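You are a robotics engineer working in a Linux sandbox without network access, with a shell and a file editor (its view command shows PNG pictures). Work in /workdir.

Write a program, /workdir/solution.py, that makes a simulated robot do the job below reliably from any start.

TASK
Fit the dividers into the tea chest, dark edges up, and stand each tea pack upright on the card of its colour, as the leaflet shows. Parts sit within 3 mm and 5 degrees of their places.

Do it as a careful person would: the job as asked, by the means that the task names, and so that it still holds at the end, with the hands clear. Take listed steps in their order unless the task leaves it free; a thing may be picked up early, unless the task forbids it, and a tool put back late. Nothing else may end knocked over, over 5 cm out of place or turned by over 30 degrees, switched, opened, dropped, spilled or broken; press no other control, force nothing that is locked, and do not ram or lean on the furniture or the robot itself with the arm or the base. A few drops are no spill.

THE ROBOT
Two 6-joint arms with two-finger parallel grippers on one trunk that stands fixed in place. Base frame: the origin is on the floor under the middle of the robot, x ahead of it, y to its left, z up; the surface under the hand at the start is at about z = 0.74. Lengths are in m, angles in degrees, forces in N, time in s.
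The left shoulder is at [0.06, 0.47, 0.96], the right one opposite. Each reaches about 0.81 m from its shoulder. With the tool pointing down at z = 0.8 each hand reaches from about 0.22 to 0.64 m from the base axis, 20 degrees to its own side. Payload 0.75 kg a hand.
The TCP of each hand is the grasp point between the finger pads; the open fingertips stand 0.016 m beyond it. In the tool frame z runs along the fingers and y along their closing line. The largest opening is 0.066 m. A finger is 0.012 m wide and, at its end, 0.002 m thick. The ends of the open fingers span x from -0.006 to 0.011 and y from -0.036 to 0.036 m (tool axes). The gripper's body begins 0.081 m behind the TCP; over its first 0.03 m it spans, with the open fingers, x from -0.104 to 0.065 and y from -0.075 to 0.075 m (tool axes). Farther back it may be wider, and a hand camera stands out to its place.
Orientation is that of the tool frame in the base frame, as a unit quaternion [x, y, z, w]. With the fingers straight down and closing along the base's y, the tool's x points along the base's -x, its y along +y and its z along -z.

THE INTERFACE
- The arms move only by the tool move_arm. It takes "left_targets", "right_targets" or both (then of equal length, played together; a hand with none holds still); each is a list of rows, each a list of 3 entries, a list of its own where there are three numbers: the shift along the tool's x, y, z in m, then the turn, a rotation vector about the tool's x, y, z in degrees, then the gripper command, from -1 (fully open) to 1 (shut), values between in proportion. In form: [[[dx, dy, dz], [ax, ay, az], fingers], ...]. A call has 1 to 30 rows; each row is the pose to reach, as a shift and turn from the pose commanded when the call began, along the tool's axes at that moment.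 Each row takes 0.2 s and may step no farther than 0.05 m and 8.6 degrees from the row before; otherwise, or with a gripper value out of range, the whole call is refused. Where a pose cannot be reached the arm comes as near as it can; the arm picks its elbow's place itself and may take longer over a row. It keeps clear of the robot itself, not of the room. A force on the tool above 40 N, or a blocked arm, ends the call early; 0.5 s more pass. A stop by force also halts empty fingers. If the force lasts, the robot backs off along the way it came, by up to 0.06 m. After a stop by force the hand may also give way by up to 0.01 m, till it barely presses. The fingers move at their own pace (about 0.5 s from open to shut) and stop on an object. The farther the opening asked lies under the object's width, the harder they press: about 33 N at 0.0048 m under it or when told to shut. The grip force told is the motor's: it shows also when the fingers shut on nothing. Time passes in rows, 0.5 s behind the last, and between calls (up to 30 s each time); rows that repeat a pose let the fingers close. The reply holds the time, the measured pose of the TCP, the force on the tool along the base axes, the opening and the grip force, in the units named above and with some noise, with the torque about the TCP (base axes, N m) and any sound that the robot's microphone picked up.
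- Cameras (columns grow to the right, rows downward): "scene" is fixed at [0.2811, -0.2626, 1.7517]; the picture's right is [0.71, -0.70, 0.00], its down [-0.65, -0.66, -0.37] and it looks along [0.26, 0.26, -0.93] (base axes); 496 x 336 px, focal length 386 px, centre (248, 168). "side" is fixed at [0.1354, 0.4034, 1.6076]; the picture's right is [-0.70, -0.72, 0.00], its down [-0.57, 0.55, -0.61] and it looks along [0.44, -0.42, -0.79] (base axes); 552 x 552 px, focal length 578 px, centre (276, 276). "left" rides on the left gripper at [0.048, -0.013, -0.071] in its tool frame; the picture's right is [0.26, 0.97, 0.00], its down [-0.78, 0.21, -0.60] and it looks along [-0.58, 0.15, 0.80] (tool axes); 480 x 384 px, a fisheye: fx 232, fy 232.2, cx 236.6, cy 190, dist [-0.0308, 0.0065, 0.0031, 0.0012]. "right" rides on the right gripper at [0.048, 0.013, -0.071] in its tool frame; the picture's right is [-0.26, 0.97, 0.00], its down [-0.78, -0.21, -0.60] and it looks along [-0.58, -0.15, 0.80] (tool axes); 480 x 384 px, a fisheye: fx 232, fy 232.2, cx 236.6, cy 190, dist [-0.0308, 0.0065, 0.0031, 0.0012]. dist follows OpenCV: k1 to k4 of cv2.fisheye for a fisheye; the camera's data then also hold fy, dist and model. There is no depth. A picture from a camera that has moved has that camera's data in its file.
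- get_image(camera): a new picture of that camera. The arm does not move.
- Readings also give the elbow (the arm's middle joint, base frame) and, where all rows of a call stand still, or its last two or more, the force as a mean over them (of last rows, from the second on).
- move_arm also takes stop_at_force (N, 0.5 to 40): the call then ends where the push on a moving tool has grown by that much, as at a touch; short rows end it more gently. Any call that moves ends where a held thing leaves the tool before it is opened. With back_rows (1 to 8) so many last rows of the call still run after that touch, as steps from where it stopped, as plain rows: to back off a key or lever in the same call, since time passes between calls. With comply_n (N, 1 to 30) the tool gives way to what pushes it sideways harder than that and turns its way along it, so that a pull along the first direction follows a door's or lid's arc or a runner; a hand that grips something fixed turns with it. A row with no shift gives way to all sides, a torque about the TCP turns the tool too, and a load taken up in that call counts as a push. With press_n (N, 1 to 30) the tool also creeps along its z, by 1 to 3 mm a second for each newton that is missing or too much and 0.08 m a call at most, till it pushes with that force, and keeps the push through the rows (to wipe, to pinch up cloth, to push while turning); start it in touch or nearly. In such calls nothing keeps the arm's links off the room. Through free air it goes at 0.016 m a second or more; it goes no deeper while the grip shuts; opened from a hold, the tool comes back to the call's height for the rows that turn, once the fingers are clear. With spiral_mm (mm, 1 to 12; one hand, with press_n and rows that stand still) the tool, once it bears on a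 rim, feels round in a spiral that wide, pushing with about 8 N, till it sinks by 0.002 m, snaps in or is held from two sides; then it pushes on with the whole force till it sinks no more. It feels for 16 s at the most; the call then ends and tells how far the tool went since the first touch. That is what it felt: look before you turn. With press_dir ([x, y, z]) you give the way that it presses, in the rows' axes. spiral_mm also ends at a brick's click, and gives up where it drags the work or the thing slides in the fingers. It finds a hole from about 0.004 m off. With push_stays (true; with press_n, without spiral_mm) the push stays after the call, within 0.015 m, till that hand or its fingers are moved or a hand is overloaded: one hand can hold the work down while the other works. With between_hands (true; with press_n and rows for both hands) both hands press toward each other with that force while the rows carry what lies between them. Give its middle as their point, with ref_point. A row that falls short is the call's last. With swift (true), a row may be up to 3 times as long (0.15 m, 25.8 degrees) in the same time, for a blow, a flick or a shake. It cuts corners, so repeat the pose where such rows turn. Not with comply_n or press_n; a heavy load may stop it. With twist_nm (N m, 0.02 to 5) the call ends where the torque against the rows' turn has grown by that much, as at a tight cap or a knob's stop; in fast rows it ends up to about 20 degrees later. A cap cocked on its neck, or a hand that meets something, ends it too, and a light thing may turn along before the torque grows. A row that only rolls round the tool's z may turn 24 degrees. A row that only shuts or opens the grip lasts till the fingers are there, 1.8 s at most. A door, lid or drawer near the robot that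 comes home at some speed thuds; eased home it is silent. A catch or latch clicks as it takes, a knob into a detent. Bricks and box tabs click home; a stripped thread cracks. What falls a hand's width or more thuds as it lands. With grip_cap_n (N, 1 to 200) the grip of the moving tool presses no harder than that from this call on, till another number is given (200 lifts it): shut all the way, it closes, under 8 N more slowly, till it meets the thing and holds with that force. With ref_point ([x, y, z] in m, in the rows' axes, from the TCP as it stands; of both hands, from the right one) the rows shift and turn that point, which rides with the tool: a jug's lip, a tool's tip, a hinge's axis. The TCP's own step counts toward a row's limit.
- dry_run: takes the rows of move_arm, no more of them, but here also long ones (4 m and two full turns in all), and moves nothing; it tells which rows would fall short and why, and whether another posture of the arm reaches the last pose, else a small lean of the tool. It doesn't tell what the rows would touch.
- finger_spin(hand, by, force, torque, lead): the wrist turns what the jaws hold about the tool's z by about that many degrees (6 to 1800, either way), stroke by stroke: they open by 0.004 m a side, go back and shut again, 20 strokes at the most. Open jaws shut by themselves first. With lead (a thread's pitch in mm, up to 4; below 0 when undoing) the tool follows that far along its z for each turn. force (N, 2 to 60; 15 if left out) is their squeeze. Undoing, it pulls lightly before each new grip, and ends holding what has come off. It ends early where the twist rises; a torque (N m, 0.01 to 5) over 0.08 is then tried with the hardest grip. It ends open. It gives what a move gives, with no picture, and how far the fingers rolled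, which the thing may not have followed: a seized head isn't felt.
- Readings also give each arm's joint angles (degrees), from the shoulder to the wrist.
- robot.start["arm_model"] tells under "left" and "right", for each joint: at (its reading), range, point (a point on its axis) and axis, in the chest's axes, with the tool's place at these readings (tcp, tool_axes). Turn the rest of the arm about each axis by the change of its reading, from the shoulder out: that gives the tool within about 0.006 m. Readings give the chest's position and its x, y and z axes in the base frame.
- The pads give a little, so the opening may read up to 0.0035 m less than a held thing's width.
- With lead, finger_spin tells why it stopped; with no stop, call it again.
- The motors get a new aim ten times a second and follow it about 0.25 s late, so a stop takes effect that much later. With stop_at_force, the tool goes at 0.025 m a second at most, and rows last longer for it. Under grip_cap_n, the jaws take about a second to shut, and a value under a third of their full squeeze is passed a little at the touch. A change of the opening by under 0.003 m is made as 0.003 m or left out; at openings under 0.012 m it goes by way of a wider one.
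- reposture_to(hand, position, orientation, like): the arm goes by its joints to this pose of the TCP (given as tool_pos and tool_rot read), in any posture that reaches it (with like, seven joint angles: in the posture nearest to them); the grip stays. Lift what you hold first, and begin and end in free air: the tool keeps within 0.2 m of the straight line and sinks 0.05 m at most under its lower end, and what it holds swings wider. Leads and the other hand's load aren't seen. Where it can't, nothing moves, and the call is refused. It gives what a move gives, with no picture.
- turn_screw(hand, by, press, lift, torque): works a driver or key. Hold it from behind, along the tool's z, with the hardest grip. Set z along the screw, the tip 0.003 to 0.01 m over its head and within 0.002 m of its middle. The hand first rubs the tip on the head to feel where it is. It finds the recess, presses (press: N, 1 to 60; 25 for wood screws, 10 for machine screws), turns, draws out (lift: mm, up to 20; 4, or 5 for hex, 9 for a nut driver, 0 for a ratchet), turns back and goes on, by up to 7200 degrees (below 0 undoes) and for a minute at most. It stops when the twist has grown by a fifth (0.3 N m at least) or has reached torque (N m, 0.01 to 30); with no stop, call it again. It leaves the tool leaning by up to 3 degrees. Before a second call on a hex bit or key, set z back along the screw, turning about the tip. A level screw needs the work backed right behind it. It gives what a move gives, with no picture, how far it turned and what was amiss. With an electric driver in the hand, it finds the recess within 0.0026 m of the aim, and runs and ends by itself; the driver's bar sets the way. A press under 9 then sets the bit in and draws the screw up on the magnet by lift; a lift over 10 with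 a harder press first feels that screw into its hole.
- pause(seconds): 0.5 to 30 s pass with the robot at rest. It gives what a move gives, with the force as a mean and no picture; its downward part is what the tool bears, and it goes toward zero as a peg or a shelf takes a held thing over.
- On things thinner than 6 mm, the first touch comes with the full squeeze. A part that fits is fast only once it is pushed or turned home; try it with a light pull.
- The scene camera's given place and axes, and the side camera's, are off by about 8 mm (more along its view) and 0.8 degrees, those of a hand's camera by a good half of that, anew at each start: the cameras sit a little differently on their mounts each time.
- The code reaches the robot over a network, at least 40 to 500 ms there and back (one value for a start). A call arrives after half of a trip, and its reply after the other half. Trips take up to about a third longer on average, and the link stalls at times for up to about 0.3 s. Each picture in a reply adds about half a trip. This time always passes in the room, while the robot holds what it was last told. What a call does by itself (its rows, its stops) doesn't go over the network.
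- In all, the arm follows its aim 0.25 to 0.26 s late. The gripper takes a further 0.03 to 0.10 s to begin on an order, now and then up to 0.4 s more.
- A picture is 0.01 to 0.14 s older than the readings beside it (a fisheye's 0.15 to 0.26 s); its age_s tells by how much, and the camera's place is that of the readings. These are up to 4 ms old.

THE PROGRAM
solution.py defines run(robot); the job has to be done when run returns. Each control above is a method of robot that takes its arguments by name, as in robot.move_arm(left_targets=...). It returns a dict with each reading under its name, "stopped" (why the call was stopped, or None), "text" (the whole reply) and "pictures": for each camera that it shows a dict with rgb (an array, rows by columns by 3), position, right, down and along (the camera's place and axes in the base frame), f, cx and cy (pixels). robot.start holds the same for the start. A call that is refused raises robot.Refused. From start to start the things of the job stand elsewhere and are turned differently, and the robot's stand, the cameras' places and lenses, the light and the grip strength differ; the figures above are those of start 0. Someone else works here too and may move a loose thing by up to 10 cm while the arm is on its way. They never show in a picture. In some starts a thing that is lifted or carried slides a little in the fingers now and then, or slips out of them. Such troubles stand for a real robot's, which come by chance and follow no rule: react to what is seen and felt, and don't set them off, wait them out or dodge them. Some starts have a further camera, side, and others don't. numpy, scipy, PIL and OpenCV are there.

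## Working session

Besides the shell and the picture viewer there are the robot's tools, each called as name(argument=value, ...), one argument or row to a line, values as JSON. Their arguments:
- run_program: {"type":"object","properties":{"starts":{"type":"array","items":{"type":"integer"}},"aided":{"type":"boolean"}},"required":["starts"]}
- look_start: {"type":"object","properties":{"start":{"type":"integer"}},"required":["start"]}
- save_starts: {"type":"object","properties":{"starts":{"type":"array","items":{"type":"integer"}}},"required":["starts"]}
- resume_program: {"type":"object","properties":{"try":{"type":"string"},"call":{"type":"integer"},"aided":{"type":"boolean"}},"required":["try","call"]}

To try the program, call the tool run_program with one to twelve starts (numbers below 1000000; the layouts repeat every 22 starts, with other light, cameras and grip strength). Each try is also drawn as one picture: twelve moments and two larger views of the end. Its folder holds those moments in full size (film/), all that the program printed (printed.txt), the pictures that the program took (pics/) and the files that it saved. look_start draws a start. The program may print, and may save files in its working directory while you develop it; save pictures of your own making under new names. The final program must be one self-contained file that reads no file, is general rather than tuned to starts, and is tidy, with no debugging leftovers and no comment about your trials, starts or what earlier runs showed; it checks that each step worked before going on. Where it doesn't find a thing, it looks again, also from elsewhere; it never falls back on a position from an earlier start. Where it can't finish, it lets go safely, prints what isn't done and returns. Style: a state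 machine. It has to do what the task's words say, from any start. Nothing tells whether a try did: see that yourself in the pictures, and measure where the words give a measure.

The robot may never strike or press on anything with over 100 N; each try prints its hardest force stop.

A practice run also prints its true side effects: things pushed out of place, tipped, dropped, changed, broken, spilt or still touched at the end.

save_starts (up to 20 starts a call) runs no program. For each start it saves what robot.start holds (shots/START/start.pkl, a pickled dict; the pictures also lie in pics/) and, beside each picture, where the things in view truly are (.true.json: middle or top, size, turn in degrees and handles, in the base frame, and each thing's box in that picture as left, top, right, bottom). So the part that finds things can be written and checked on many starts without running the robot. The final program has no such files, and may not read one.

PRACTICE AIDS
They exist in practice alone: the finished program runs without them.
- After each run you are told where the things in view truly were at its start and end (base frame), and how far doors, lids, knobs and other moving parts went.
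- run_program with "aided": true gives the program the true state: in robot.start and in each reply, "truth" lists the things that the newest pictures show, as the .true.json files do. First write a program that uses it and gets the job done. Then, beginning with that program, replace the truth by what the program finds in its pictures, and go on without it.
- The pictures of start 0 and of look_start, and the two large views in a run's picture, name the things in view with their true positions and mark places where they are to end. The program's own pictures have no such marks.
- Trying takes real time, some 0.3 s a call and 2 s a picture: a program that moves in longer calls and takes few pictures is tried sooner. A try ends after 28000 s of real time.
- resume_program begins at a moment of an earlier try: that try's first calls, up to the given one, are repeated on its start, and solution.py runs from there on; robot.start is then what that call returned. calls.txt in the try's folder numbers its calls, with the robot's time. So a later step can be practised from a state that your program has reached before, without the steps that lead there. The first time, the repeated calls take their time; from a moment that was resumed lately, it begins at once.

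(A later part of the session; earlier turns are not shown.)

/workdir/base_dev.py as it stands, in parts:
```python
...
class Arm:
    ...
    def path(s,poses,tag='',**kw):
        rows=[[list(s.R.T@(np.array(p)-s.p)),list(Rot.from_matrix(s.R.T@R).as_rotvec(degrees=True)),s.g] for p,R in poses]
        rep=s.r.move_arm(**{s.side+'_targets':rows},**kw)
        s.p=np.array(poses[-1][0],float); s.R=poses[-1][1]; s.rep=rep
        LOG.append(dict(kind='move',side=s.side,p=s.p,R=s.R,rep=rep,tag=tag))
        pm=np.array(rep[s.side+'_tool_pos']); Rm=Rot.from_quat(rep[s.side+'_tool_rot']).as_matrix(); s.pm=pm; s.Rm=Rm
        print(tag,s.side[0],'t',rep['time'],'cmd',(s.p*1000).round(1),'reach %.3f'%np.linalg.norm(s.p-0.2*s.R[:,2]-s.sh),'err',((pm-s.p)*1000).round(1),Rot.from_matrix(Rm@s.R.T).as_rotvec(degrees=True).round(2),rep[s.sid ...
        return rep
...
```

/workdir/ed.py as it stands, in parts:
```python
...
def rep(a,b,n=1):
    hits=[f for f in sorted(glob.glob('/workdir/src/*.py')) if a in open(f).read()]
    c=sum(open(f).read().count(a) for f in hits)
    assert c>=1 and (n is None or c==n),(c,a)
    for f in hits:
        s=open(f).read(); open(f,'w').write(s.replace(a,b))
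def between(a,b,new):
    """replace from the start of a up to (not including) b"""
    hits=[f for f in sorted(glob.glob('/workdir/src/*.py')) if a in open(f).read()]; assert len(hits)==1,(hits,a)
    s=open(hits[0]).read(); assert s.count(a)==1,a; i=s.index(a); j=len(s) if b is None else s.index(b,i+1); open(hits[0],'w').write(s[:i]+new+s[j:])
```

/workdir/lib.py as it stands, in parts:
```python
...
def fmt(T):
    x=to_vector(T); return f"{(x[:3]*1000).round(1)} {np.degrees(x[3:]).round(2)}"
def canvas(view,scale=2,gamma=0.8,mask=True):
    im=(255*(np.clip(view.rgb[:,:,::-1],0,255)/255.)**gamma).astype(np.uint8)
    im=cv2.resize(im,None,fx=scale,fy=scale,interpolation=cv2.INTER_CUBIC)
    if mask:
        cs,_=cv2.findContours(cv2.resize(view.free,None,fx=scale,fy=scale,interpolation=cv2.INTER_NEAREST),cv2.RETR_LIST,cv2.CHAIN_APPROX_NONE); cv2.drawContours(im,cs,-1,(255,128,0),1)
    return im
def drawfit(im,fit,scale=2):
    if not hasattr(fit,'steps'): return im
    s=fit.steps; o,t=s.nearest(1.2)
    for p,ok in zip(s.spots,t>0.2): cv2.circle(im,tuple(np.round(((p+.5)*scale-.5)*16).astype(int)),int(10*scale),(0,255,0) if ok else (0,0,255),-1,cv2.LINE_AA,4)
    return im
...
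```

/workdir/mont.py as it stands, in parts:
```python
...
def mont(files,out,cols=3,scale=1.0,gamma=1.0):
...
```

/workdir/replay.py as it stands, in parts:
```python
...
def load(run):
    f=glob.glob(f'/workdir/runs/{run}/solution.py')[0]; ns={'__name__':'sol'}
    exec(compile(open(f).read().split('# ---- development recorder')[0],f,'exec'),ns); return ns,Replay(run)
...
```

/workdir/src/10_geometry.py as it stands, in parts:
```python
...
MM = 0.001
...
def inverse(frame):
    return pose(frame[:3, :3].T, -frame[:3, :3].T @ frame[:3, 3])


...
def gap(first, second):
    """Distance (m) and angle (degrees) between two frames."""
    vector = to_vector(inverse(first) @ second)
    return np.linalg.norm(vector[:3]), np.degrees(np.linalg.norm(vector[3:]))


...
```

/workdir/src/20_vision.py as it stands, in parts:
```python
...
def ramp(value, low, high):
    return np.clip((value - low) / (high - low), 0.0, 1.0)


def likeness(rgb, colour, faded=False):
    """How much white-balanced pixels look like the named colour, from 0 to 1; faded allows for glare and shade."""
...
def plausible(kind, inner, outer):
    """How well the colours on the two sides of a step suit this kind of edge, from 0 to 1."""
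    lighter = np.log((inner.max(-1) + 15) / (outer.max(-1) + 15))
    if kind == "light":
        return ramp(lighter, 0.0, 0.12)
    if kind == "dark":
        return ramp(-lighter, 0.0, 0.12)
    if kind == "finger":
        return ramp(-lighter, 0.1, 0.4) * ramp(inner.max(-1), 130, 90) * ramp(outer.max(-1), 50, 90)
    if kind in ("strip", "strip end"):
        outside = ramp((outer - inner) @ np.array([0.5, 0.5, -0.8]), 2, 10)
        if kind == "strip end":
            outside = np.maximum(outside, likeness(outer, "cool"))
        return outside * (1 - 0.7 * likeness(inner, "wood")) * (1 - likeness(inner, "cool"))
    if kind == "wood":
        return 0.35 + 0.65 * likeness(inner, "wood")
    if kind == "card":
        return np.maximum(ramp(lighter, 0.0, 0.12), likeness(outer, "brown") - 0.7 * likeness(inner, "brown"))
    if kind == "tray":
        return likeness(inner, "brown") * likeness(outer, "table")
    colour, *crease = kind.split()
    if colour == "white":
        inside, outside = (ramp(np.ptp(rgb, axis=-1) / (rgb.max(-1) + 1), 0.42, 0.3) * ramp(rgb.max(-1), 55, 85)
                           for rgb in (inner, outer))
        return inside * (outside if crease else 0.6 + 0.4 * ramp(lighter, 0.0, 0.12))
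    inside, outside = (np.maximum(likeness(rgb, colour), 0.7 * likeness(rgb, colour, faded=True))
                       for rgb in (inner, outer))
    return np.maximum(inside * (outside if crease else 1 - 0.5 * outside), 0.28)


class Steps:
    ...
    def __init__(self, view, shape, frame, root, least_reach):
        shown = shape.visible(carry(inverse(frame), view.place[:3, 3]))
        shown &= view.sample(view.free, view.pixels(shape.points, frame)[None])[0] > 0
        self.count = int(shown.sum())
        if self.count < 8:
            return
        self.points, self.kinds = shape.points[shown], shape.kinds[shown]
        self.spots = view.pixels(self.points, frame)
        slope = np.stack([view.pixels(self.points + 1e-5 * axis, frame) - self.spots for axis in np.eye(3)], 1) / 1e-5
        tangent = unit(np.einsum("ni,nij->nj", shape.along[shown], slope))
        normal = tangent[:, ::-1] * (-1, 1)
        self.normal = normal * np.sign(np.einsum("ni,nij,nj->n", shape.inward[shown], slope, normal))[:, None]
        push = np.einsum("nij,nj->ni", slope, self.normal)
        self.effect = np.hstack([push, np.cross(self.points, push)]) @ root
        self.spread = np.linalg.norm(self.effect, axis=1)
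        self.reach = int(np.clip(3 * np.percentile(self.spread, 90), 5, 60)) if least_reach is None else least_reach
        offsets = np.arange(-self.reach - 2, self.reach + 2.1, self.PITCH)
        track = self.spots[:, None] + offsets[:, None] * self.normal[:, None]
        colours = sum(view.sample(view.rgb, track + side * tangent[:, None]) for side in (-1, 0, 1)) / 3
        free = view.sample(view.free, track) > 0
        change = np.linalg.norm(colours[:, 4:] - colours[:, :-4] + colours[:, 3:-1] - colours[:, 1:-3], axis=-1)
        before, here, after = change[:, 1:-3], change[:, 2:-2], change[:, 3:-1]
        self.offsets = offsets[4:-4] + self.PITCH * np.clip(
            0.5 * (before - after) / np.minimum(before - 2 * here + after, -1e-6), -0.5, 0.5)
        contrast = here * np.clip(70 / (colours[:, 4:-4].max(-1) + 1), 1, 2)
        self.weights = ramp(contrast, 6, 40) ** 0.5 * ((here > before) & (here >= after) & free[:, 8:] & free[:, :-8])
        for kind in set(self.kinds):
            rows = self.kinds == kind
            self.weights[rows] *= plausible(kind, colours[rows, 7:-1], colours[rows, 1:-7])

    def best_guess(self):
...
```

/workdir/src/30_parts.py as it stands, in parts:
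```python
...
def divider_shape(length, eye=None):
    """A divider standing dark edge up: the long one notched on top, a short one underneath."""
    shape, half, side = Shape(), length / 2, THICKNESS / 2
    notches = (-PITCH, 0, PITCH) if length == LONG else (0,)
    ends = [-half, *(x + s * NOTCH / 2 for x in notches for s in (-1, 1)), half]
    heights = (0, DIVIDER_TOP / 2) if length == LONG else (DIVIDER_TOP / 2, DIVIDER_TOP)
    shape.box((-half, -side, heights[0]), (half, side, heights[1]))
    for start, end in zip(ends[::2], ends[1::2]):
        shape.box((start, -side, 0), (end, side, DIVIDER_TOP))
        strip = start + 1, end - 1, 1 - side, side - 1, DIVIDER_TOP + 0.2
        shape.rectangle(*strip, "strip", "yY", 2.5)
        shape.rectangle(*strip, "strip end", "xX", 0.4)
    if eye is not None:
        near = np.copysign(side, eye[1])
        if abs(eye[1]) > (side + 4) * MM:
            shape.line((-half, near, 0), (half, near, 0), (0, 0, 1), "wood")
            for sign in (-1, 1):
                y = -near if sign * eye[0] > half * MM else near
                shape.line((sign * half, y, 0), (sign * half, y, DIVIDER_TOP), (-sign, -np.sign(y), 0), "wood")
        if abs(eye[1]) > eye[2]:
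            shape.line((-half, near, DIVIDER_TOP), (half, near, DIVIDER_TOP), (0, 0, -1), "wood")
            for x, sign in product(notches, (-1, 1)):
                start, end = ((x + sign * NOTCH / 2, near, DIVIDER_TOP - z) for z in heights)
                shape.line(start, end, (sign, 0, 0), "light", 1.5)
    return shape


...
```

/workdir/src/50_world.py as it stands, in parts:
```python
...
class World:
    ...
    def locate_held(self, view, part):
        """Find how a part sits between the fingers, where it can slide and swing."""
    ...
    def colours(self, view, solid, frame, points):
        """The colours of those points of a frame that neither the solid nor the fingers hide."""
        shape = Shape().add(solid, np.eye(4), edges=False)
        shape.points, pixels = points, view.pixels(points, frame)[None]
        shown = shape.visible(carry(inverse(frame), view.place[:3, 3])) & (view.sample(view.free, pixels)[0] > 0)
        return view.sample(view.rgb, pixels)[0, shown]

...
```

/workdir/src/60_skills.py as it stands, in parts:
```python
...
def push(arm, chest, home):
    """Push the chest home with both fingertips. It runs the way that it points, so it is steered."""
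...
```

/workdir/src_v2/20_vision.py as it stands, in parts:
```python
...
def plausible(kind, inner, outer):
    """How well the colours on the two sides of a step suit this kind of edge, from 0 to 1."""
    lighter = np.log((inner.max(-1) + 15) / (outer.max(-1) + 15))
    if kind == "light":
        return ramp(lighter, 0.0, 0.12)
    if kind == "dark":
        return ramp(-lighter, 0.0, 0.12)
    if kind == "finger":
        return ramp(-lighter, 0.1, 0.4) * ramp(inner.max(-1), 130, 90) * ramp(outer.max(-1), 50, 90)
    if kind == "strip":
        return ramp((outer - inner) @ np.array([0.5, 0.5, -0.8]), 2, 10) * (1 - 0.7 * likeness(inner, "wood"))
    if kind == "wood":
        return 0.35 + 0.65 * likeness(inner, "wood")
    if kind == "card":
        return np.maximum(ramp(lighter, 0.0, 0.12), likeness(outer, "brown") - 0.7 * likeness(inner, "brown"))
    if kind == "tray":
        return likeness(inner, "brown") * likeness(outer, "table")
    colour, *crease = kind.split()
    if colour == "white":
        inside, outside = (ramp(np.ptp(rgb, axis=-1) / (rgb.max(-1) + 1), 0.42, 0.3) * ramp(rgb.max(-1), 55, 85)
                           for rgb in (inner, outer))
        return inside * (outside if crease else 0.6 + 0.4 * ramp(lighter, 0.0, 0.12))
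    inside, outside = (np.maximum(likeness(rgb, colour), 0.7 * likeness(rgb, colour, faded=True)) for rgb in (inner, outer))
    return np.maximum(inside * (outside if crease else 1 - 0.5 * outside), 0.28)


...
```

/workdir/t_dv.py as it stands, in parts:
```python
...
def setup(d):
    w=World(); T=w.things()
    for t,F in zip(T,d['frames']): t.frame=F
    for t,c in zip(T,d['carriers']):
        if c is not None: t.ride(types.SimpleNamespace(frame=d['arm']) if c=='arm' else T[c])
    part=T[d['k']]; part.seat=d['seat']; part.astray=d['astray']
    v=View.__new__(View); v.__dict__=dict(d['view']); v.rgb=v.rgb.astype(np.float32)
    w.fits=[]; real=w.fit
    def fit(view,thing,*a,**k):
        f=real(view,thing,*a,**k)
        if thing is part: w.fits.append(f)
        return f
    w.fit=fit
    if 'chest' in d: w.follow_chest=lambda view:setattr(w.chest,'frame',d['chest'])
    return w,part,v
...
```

View /workdir/v/m.png

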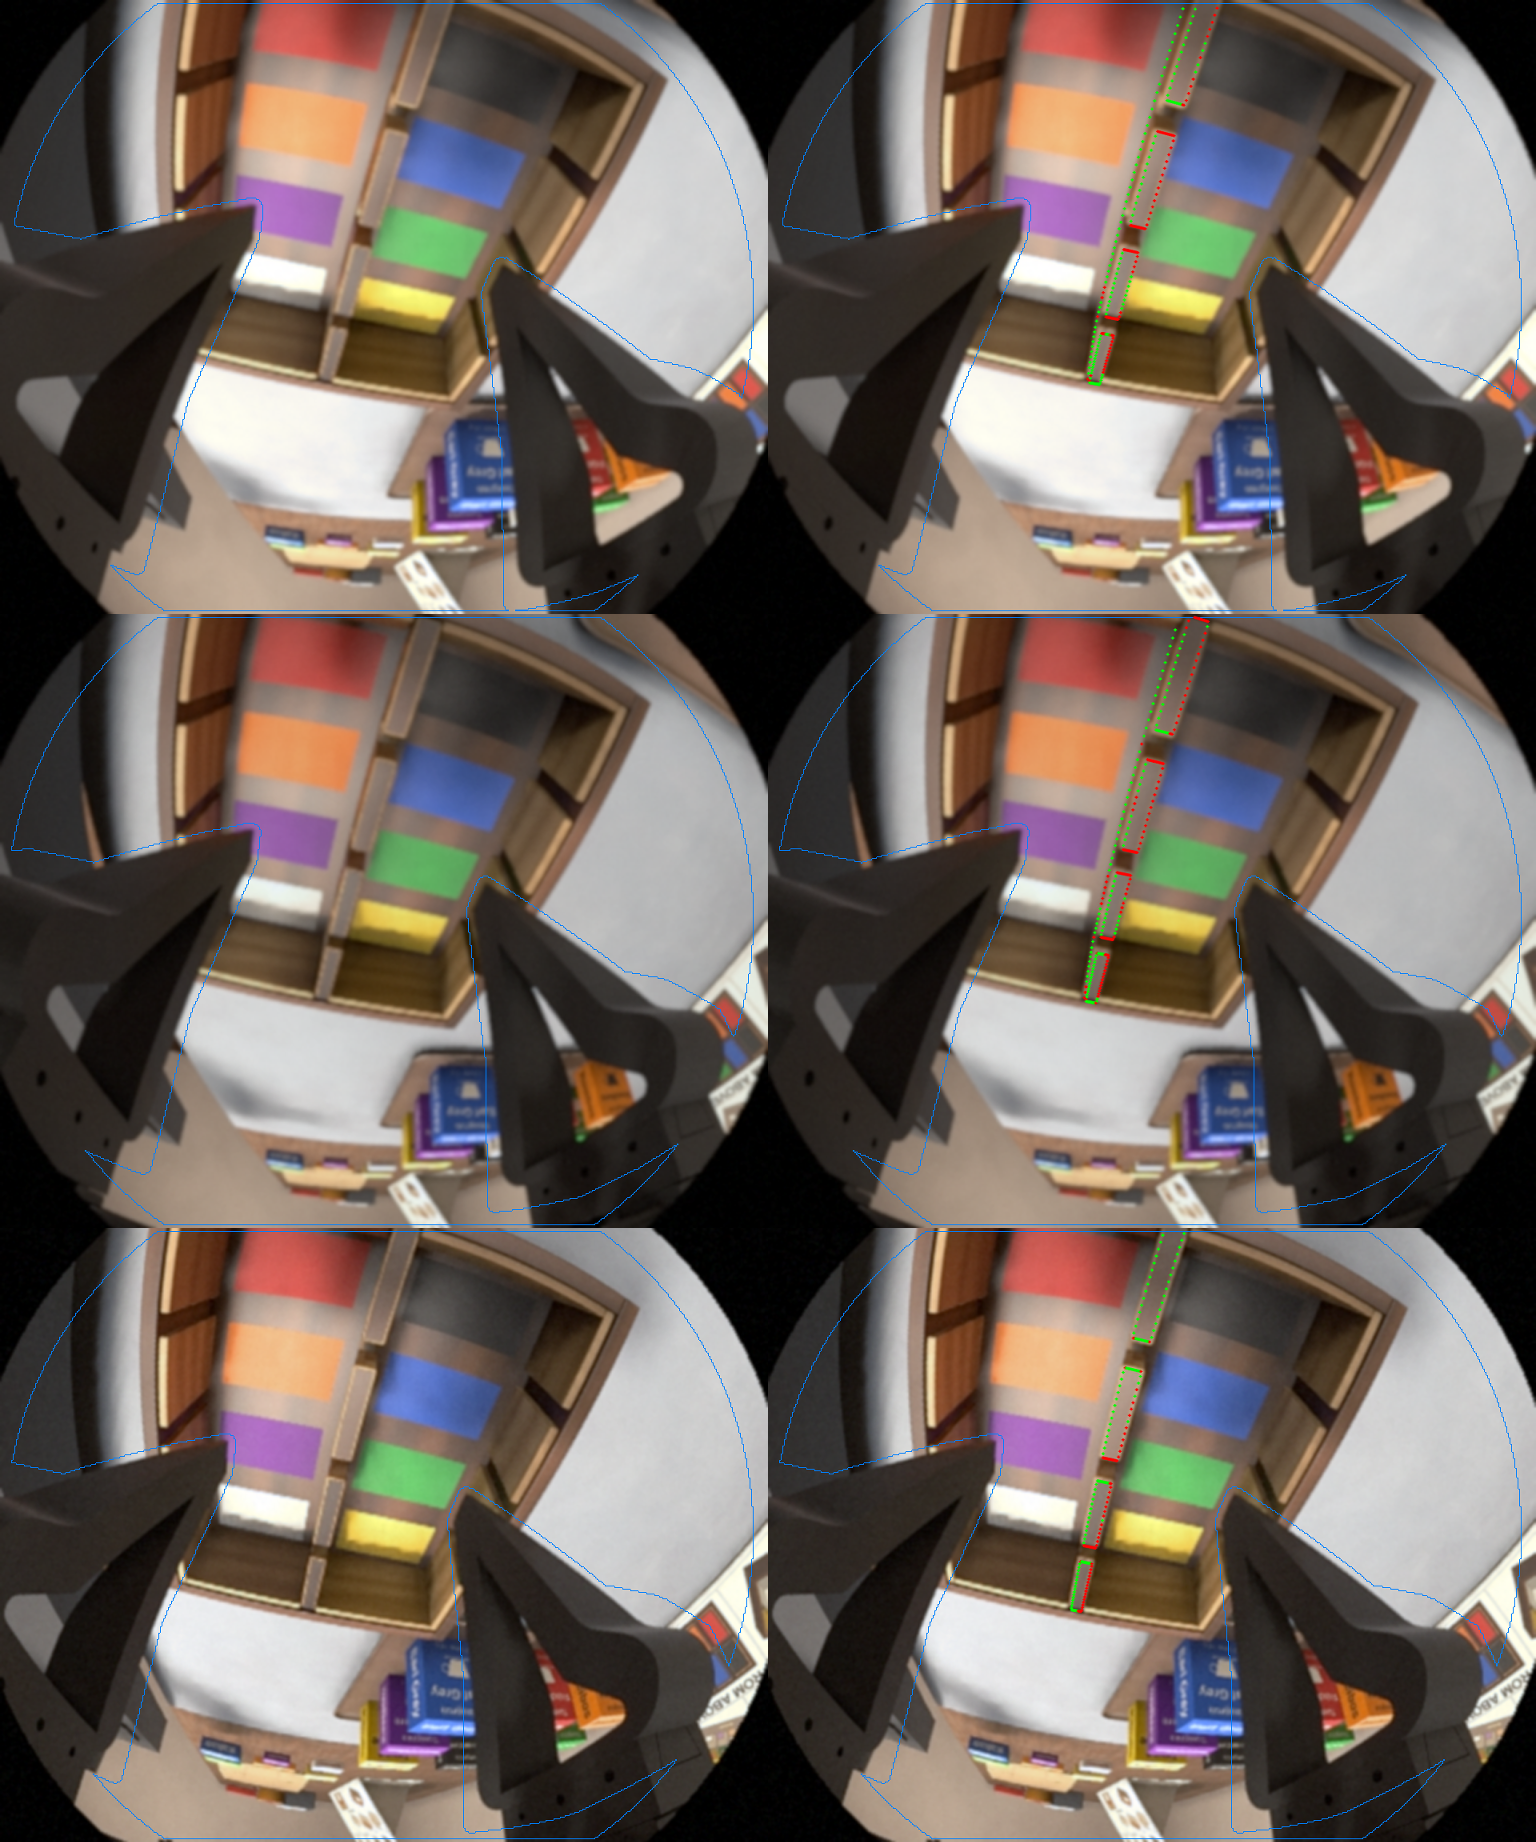

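```bash
cd /workdir && cp -r src src_v5 && cat ed.py && cat > /tmp/p.py <<'E'
from ed import *
rep('''    if kind in ("strip", "strip end"):
        outside = ramp((outer - inner) @ np.array([0.5, 0.5, -0.8]), 2, 10)
        if kind == "strip end":
            outside = np.maximum(outside, likeness(outer, "cool"))
        return outside * (1 - 0.7 * likeness(inner, "wood")) * (1 - likeness(inner, "cool"))
''','''    if kind == "strip":
        yellower = ramp((outer - inner) @ np.array([0.5, 0.5, -0.8]), 2, 10)
        return yellower * (1 - 0.7 * likeness(inner, "wood")) * (1 - likeness(inner, "cool"))
    if kind == "margin":
        return likeness(inner, "brown") * ramp((inner - outer)[..., 0], 4, 14)
''')
rep('''            self.weights[rows] *= plausible(kind, colours[rows, 7:-1], colours[rows, 1:-7])
''','''            sides = colours[rows, 7:-1], colours[rows, 1:-7]
            suits = plausible(kind, *sides)
            if kind == "strip":  # in a blurred picture, a divider's dark strip merges with its wooden margin
                margin = plausible("margin", *sides)
                self.offsets[rows] += (margin >= suits) * (shape.inward[shown] * push).sum(1)[rows, None] * MM
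                suits = np.maximum(suits, margin)
            self.weights[rows] *= suits
''')
rep('"strip end", "xX"','"strip", "xX"')
E
PYTHONPATH=. python3 /tmp/p.py && time python3 t_dv.py
```

```text
import glob
def rep(a,b,n=1):
    hits=[f for f in sorted(glob.glob('/workdir/src/*.py')) if a in open(f).read()]
    c=sum(open(f).read().count(a) for f in hits)
    assert c>=1 and (n is None or c==n),(c,a)
    for f in hits:
        s=open(f).read(); open(f,'w').write(s.replace(a,b))
def between(a,b,new):
    """replace from the start of a up to (not including) b"""
    hits=[f for f in sorted(glob.glob('/workdir/src/*.py')) if a in open(f).read()]; assert len(hits)==1,(hits,a)
    s=open(hits[0]).read(); assert s.count(a)==1,a; i=s.index(a); j=len(s) if b is None else s.index(b,i+1); open(hits[0],'w').write(s[:i]+new+s[j:])
check long    41 q [0.83 0.88 0.95] mean [ 0.44  0.5  -0.92] sd [0.24 0.48 0.33 0.8  0.17 0.07] | lowq 036-70 91 long | worst 036-70 103 long 2.1 034-65 91 long 2.0
check short   105 q [0.87 0.88 0.94] mean [ 0.24 -0.15 -0.36] sd [0.26 0.44 0.25 0.48 0.11 0.18] | lowq 036-78 120 midd | worst 027-52 156 left 2.0 027-52 130 righ 1.3
held long     138 q [0.52 0.57 0.68] mean [0. 0. 0.] sd [0. 0. 0. 0. 0. 0.] | lowq 027-47 82 long | worst
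held short    344 q [0.53 0.61 0.71] mean [0. 0. 0.] sd [0. 0. 0. 0. 0. 0.] | lowq 035-75 114 midd | worst
holder long   114 q [0.84 0.88 0.93] mean [ 0.13  0.1  -0.31] sd [0.15 0.07 0.24 0.15 0.09 0.04] | lowq 027-52 52 long | worst 027-49 67 long 1.1 027-34 69 long 1.0
holder short  315 q [0.75 0.84 0.91] mean [0.05 0.   0.  ] sd [0.16 0.08 0.24 0.16 0.11 0.05] | lowq 035-73 192 left | worst 027-48 139 left 1.1 035-68 145 left 1.1
home long     38 q [0.48 0.56 0.69] mean [ 0.11  0.22 -0.28] sd [0.79 0.34 0.71 0.19 0.58 0.13] | lowq 036-84 77 long | worst 035-74 75 long 4.0 035-43 90 long 2.7
home short    105 q [0.44 0.57 0.68] mean [-0.01 -0.51 -0.09] sd [0.59 0.32 2.71 0.24 1.   0.22] | lowq 027-34 156 righ | worst 027-49 115 midd 26.2 027-34 126 midd 6.6
real	2m49.698s
user	5m32.371s
sys	0m1.361s
```

```bash
cd /workdir && cat > /tmp/a.py <<'E'
import sys; sys.path.insert(0,'/workdir')
from t_dv import *
ims=[]
for run,I in [(a.split(':')[0],int(a.split(':')[1])) for a in sys.argv[1:]]:
    D=pickle.load(open(f'/tmp/dv/{run}.pkl','rb')); local=None
    for d in D:
        if not I-14<=d['i']<=I: continue
        w,part,v=setup(d)
        if d['kind']=='find': local=None; continue
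        old=part.local
        if local is not None: part.local=local
        w.locate_held(v,part); local=part.local
        f=min(w.fits,key=lambda f:gap(f.frame,part.frame)[0])
        print(run,d['i'],[round(float(x.quality),2) for x in w.fits],f.count,f.found,fmt(inverse(old)@local))
        if d['i']==I:
            ims.append(drawfit(canvas(v,2),w.fits[0])); ims.append(drawfit(canvas(v,2),f))
mont(ims,'/workdir/v/m.png',2,0.7)
E
python3 /tmp/a.py 027_start49:115 027_start34:126 035_start74:75
```

```text
027_start49 105 [0.74, 0.67, 0.66, 0.68, 0.67, 0.66, 0.67, 0.71, 0.73, 0.55] 71 64 [-0.   0.1  0.4] [ 0.06 -0.09 -0.13]
027_start49 110 [0.73, 0.69, 0.68, 0.67, 0.75, 0.72, 0.7, 0.75, 0.74, 0.58] 67 61 [ 0.1 -0.1  0.2] [-0.16  0.14 -0.06]
027_start49 112 [0.72, 0.75, 0.71, 0.7, 0.75, 0.77, 0.6, 0.75, 0.75, 0.61] 68 61 [ 0.5 -0.2 -0.1] [ 0.    0.21 -0.17]
027_start49 115 [0.56, 0.45, 0.43, 0.43, 0.57, 0.6, 0.56, 0.59, 0.68, 0.69] 64 56 [ -1.9  -0.4 -27.2] [0.16 1.27 0.21]
027_start34 115 [0.72, 0.69, 0.6, 0.58, 0.64, 0.63, 0.62, 0.61, 0.69, 0.75] 87 72 [-0.3 -0.1 -0.2] [-0.    0.56 -0.03]
027_start34 121 [0.71, 0.71, 0.7, 0.61, 0.71, 0.72, 0.72, 0.72, 0.7, 0.5] 87 71 [ 0.1 -0.1 -0. ] [-0.1  -0.05 -0.1 ]
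027_start34 123 [0.69, 0.69, 0.59, 0.5, 0.7, 0.7, 0.52, 0.71, 0.58, 0.54] 88 70 [-0.2 -0.1 -0.1] [ 0.13  1.04 -0.08]
027_start34 126 [0.62, 0.5, 0.47, 0.45, 0.6, 0.61, 0.62, 0.65, 0.52, 0.5] 74 55 [-1.1 -0.2  0.1] [ 0.12  1.06 -0.02]
035_start74 66 [0.64, 0.64, 0.66, 0.6, 0.65, 0.66, 0.66, 0.64, 0.66, 0.65] 68 54 [-0.1 -0.1 -0.2] [ 0.01  0.17 -0.26]
035_start74 70 [0.61, 0.59, 0.6, 0.54, 0.6, 0.63, 0.59, 0.62, 0.62, 0.43] 67 51 [-0.2 -0.1 -0.5] [ 0.02  0.17 -0.13]
035_start74 72 [0.52, 0.5, 0.51, 0.49, 0.61, 0.59, 0.6, 0.6, 0.63, 0.63] 71 55 [ 3.5  0.2 -1.8] [0.03 0.98 0.16]
035_start74 75 [0.64, 0.65, 0.41, 0.56, 0.64, 0.56, 0.56, 0.47, 0.52, 0.54] 73 57 [ 3.5  0.2 -1.4] [0.   0.91 0.19]
```

View /workdir/v/m.png

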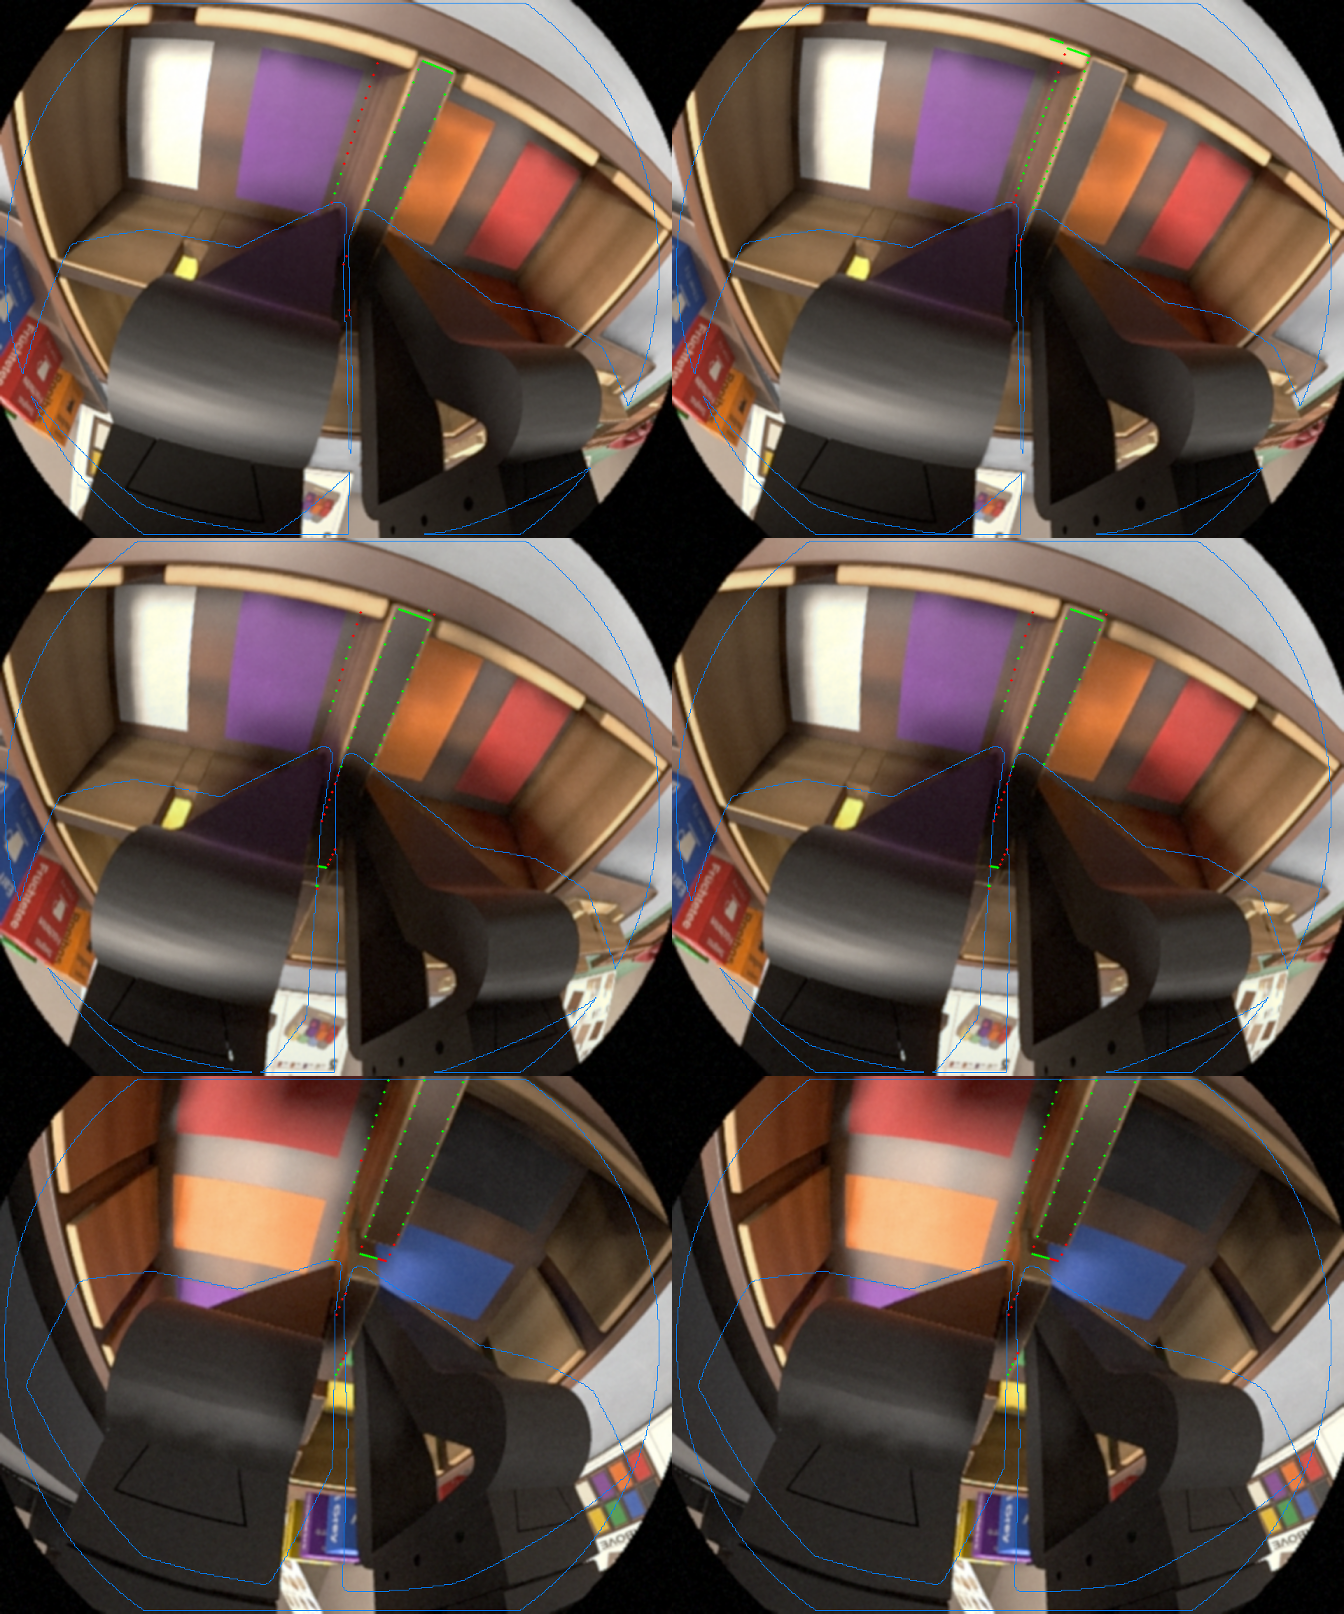

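```bash
cd /workdir && cat > /tmp/p.py <<'E'
from ed import *
between('''            if kind == "strip":  # in a blurred''','''            self.weights[rows] *= suits''','''            if kind == "strip":  # from afar, a divider's dark strip merges with its 1 mm margin of wood
                width = (shape.inward[shown] * push).sum(1)[rows, None] * MM
                margin = plausible("margin", *sides) * (width < 2.2)
                self.offsets[rows] += width * (margin > 0.9 * suits)
                suits = np.maximum(suits, margin)
''')
E
PYTHONPATH=. python3 /tmp/p.py && time python3 t_dv.py
```

```text
check long    41 q [0.83 0.87 0.95] mean [ 0.43  0.49 -0.92] sd [0.24 0.49 0.33 0.8  0.15 0.1 ] | lowq 036-70 91 long | worst 036-70 103 long 2.1 034-65 91 long 2.0
check short   105 q [0.87 0.88 0.94] mean [ 0.24 -0.15 -0.36] sd [0.26 0.43 0.26 0.47 0.11 0.18] | lowq 036-78 120 midd | worst 027-52 156 left 2.0 027-52 130 righ 1.3
held long     138 q [0.48 0.54 0.67] mean [0. 0. 0.] sd [0. 0. 0. 0. 0. 0.] | lowq 027-47 82 long | worst
held short    344 q [0.53 0.61 0.7 ] mean [0. 0. 0.] sd [0. 0. 0. 0. 0. 0.] | lowq 035-75 114 midd | worst
holder long   114 q [0.83 0.88 0.93] mean [ 0.15  0.1  -0.34] sd [0.14 0.07 0.24 0.16 0.1  0.04] | lowq 027-52 56 long | worst 027-49 67 long 1.1 027-34 69 long 1.0
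holder short  315 q [0.75 0.83 0.91] mean [0.03 0.01 0.02] sd [0.16 0.09 0.24 0.19 0.12 0.05] | lowq 035-73 192 left | worst 027-48 139 left 1.1 035-68 145 left 1.1
home long     38 q [0.52 0.55 0.66] mean [ 0.46  0.22 -0.05] sd [1.34 0.35 0.86 0.15 0.7  0.14] | lowq 036-84 77 long | worst 027-55 71 long 4.7 027-46 92 long 4.3
home short    105 q [0.44 0.53 0.66] mean [-0.1  -0.54  0.52] sd [0.62 0.32 1.07 0.21 1.07 0.22] | lowq 027-34 156 righ | worst 036-78 115 midd 7.5 027-55 100 midd 4.1
real	2m57.686s
user	5m47.830s
sys	0m1.321s
```

```bash
cd /workdir && cat seeks.py t_seek.py; ls /tmp/seek* | head -40
```

```text
"""collect seek cases: seeks.py RUN"""
import sys,pickle,replay,lib
from lib import np
run=sys.argv[1]; ns,rob=replay.load(run); ns['print']=lambda *a:None; out=[]
f=ns['World'].seek
def seek(w,views,part,reach):
    out.append(dict(run=run,i=rob.i,name=part.name,reach=reach,k=w.things().index(part),origin=part.origin,seat=part.seat,frames=[t.frame for t in w.things()],order=[p.colour for p in w.packs],views=[{**v.__dict__,'rgb':v.rgb.astype(np.float16)} for v in views],truth=[t for l in rob.log[rob.i-4:rob.i+1] for t in (l[2].get('truth') or [])]))
    f(w,views,part,reach)
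ns['World'].seek=seek
try: ns['run'](rob)
except replay.Done: pass
pickle.dump(out,open(f'/tmp/seek/{run}.pkl','wb'))
import os; os.environ['OMP_NUM_THREADS']=os.environ['OPENBLAS_NUM_THREADS']='1'
from lib import *
import glob
from multiprocessing import Pool
def one(d):
    w=World(); w.packs=[next(p for p in w.packs if p.colour==c) for c in d['order']]
    for t,F in zip(w.things(),d['frames']): t.frame=F
    part=w.things()[d['k']]; part.origin=d['origin']; part.seat=d['seat']; V=[]
    for x in d['views']:
        v=View.__new__(View); v.__dict__=x; v.rgb=v.rgb.astype(np.float32); V.append(v)
    t0=time.time(); tag=f"{d['run'][:3]}-{d['run'][9:]} {d['i']} {d['name']}"
    try: w.seek(V,part,d['reach'])
    except Setback: return 0,f'{tag} LOST {w.dev:.2f} {time.time()-t0:.0f}s'
    c=(part.frame@part.middle)[:3,3]; T=[t for t in d['truth'] if t['name'].endswith(('divider','tea pack'))]
    t=min(T,key=lambda t:np.linalg.norm(c-t['centre'])); e=np.linalg.norm(c-t['centre'])*1e3; tilt=np.degrees(np.arccos(min(1,part.frame[2,2])))
    return e<12 and abs(tilt-t['tilt'])<6 and w.dev>.75,f"{tag} {w.dev:.2f} err {e:.0f} tilt {tilt:.0f}/{t['tilt']} {t['name'][:6]} {time.time()-t0:.0f}s"
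R=Pool(2).map(one,[d for f in sorted(glob.glob('/tmp/seek/*.pkl')) for d in pickle.load(open(f,'rb'))],1); print(sum(r[0] for r in R),'good of',len(R))
for r in R:
    print(r[1])
023_start1.pkl
023_start13.pkl
023_start3.pkl
023_start8.pkl
024_start15.pkl
024_start20.pkl
024_start30.pkl
024_start5.pkl
024_start7.pkl
024_start8.pkl
035_start70.pkl
035_start73.pkl
```

```bash
cd /workdir && cp src_v5/* src/ && cat > /tmp/p.py <<'E'
from ed import *
rep('''    if kind == "wood":
        return 0.35''','''    if kind == "margin":
        return likeness(inner, "brown") * ramp((inner - outer)[..., 0], 4, 14)
    if kind == "wood":
        return 0.35''')
rep('''            self.weights[rows] *= plausible(kind, colours[rows, 7:-1], colours[rows, 1:-7])
''','''            sides = colours[rows, 7:-1], colours[rows, 1:-7]
            suits = plausible(kind, *sides)
            if kind.startswith("strip"):  # from afar, a divider's dark strip merges with its 1 mm margin of wood
                scale = push[rows, None] * MM
                margin = plausible("margin", *sides) * (np.linalg.norm(scale, axis=-1) < 2.4)
                self.offsets[rows] += (margin > 0.9 * suits) * (scale * shape.inward[shown][rows, None]).sum(-1)
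                suits = np.maximum(suits, margin)
            self.weights[rows] *= suits
''')
E
PYTHONPATH=. python3 /tmp/p.py && time python3 t_dv.py
```

```text
check long    41 q [0.74 0.84 0.95] mean [ 0.37  0.5  -0.86] sd [0.36 0.47 0.44 0.8  0.22 0.07] | lowq 036-70 95 long | worst 036-70 103 long 2.1 034-65 91 long 2.0
check short   105 q [0.87 0.88 0.94] mean [ 0.24 -0.15 -0.36] sd [0.26 0.44 0.25 0.48 0.11 0.18] | lowq 036-78 120 midd | worst 027-52 156 left 2.0 027-52 130 righ 1.3
held long     138 q [0.48 0.54 0.65] mean [0. 0. 0.] sd [0. 0. 0. 0. 0. 0.] | lowq 027-47 64 long | worst
held short    344 q [0.54 0.61 0.71] mean [0. 0. 0.] sd [0. 0. 0. 0. 0. 0.] | lowq 027-34 151 righ | worst
holder long   114 q [0.81 0.85 0.92] mean [ 0.06  0.09 -0.24] sd [0.15 0.08 0.3  0.16 0.12 0.05] | lowq 036-70 62 long | worst 027-49 67 long 1.1 027-34 69 long 1.0
holder short  315 q [0.77 0.83 0.91] mean [0.03 0.01 0.02] sd [0.16 0.1  0.24 0.22 0.12 0.05] | lowq 035-73 192 left | worst 027-48 139 left 1.1 035-68 145 left 1.1
home long     38 q [0.5  0.55 0.63] mean [-0.15  0.19  0.29] sd [0.43 0.33 1.23 0.14 0.8  0.1 ] | lowq 035-109 85 long | worst 027-34 89 long 6.6 035-109 85 long 2.2
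home short    105 q [0.44 0.52 0.67] mean [-0.12 -0.53  0.55] sd [0.64 0.32 1.14 0.21 1.14 0.2 ] | lowq 027-34 156 righ | worst 036-78 115 midd 7.6 036-77 127 righ 4.9
real	2m57.752s
user	5m48.143s
sys	0m1.412s
```

```bash
cd /workdir && cat replay.py | head -40; (python3 seeks.py 036_start80 & python3 trace.py 036_start82 >/dev/null; wait); grep -n "PRINT" runs/036_start82/trace.txt | cut -c1-200
```

```text
"""Re-run a try's own program on its recorded replies, with hooks."""
import lib, glob, re
from lib import np
class Done(BaseException): pass
class Replay:
    class Refused(Exception): pass
    def __init__(s,run):
        s.log=lib.loadlog(run); s.start=s.log[0][2]; s.i=0; s.truth={}; s.time=0
    def __getattr__(s,name):
        def call(**kw):
            s.i+=1
            if s.i>=len(s.log): raise Done('end')
            n,k,rep=s.log[s.i]
            if n!=name: raise Done(f'diverged at {s.i}')
            if isinstance(rep,str): raise s.Refused(rep)
            s.time=rep.get('time',s.time)
            return rep
        return call
def load(run):
    f=glob.glob(f'/workdir/runs/{run}/solution.py')[0]; ns={'__name__':'sol'}
    exec(compile(open(f).read().split('# ---- development recorder')[0],f,'exec'),ns); return ns,Replay(run)
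def play(ns,rob):
    try: ns['run'](rob)
    except Done as e: print('replay:',e)
1075: 412 PRINT pick_part: the right arm stopped: stopped in row 10 (right hand): the held thing left the tool; the commanded pose is now the measured one
1089: 423 PRINT lettering white pack 0.026811428
1090: 423 PRINT pick_fallen_pack: the white pack cannot be taken where it lies
1104: 434 PRINT lettering white pack 0.015093203
1105: 434 PRINT pick_fallen_pack: the white pack cannot be taken where it lies
1119: 445 PRINT lettering white pack 0.028557621
1120: 445 PRINT pick_fallen_pack: the white pack cannot be taken where it lies
1134: 456 PRINT lettering white pack 0.015719526
1135: 456 PRINT pick_fallen_pack: the white pack cannot be taken where it lies
1166: 471 PRINT Not done: the white pack is not in its place.
```

```bash
cd /workdir && python3 /tmp/a.py 027_start34:89 036_start78:115 036_start77:127
```

```text
027_start34 79 [0.55, 0.55, 0.55, 0.5, 0.63, 0.56, 0.55, 0.56, 0.56, 0.56] 76 57 [ 1.4 -0.3  7.4] [ 0.49 -3.93 -0.41]
027_start34 84 [0.6, 0.54, 0.55, 0.58, 0.56, 0.53, 0.58, 0.56, 0.57, 0.38] 77 55 [ 1.6 -0.4  6.1] [ 0.23 -3.25 -0.31]
027_start34 86 [0.63, 0.6, 0.61, 0.61, 0.59, 0.61, 0.6, 0.6, 0.6, 0.59] 78 58 [ 0.6 -0.4  5.2] [ 0.04 -3.81 -0.25]
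027_start34 89 [0.6, 0.67, 0.56, 0.57, 0.67, 0.55, 0.55, 0.58, 0.52, 0.5] 77 55 [ 1.5 -0.3  5. ] [ 0.2  -3.49 -0.18]
036_start78 106 [0.72, 0.72, 0.72, 0.64, 0.74, 0.75, 0.75, 0.64, 0.75, 0.75] 96 78 [0.2 1.3 0.4] [-0.26 -0.25  0.35]
036_start78 110 [0.71, 0.7, 0.72, 0.72, 0.7, 0.71, 0.71, 0.68, 0.69, 0.69] 93 75 [ 0.1 -0.1 -0.1] [-0.03 -0.13 -0.09]
036_start78 112 [0.71, 0.7, 0.7, 0.57, 0.72, 0.72, 0.64, 0.71, 0.71, 0.71] 96 77 [1.  0.  0.2] [ 0.08 -0.1   0.08]
036_start78 115 [0.53, 0.44, 0.42, 0.36, 0.57, 0.57, 0.43, 0.62, 0.61, 0.62] 77 57 [ 4.7 -0.1  7.7] [ 0.   -6.42 -0.12]
036_start77 116 [0.63, 0.64, 0.61, 0.62, 0.61, 0.62, 0.63, 0.67, 0.61, 0.64] 75 57 [-0.1  0.5  0.3] [-0.37 -0.15  0.01]
036_start77 122 [0.55, 0.55, 0.58, 0.58, 0.59, 0.6, 0.59, 0.57, 0.57, 0.56] 71 48 [-0.4 -0.1  0.4] [0.09 0.18 0.01]
036_start77 124 [0.66, 0.65, 0.65, 0.66, 0.67, 0.67, 0.65, 0.64, 0.64, 0.63] 72 58 [ 0.3 -0.1  0.3] [-0.1  -0.42 -0.06]
036_start77 127 [0.39, 0.35, 0.3, 0.22, 0.38, 0.31, 0.25, 0.49, 0.48, 0.28] 56 37 [ 3.6 -0.2  4.6] [ 0.  -3.8  0. ]
```

View /workdir/v/m.png

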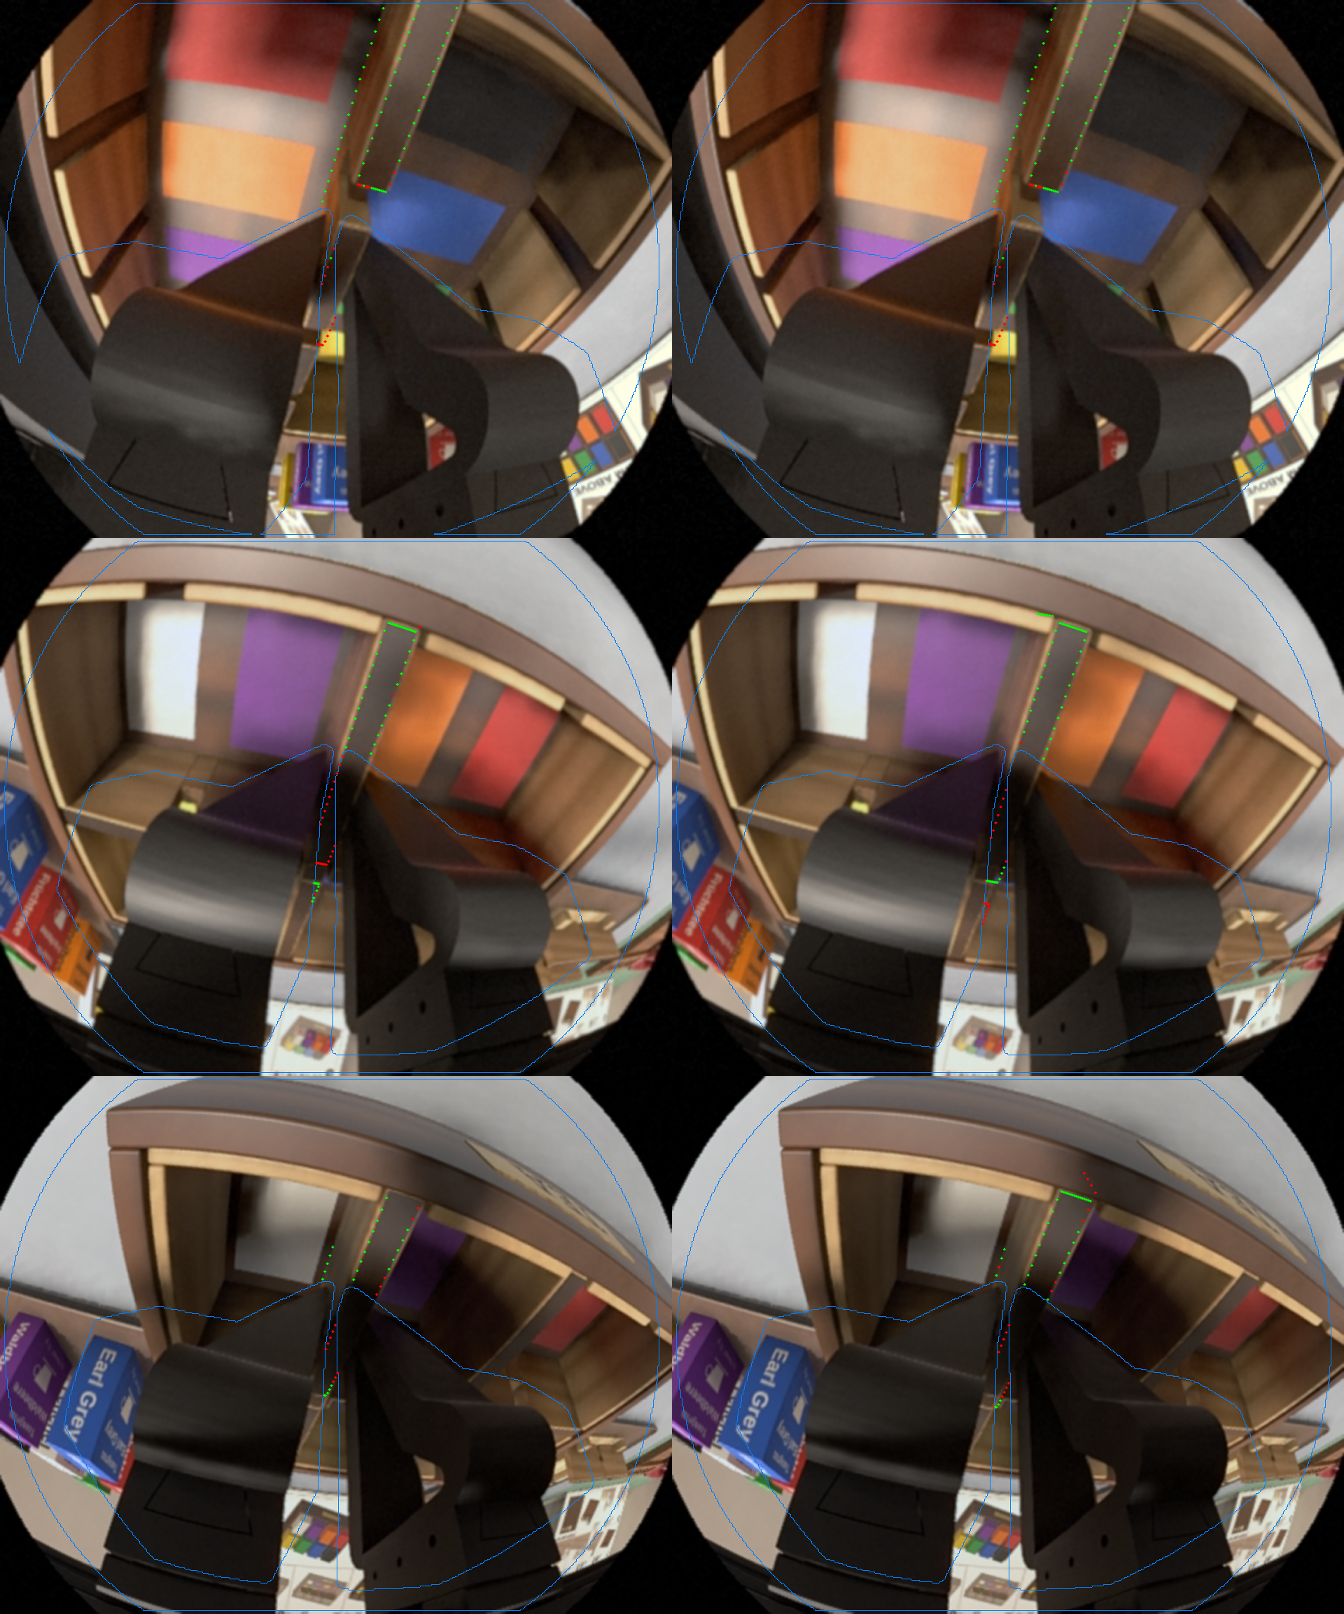

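```bash
cd /workdir && sed -i 's/^    w.fits=\[\]; real=w.fit/    if os.environ.get("SLIT"): v.free=cv2.morphologyEx(v.free,cv2.MORPH_OPEN,np.ones((int(os.environ["SLIT"]),)*2))\n    w.fits=[]; real=w.fit/' t_dv.py && SLIT=21 python3 t_dv.py | grep "held\|home"
```

```text
held long     138 q [0.51 0.57 0.67] mean [0. 0. 0.] sd [0. 0. 0. 0. 0. 0.] | lowq 035-68 75 long | worst
held short    344 q [0.57 0.63 0.73] mean [0. 0. 0.] sd [0. 0. 0. 0. 0. 0.] | lowq 027-48 127 righ | worst
home long     38 q [0.53 0.55 0.65] mean [-0.05  0.14  0.48] sd [0.74 0.34 1.07 0.14 0.71 0.13] | lowq 035-109 85 long | worst 035-71 84 long 3.6 035-109 85 long 3.6
home short    105 q [0.49 0.55 0.71] mean [ 0.12 -0.62  1.34] sd [0.78 0.34 1.61 0.22 1.6  0.27] | lowq 027-34 156 righ | worst 027-34 156 righ 6.4 036-77 127 righ 6.1
```

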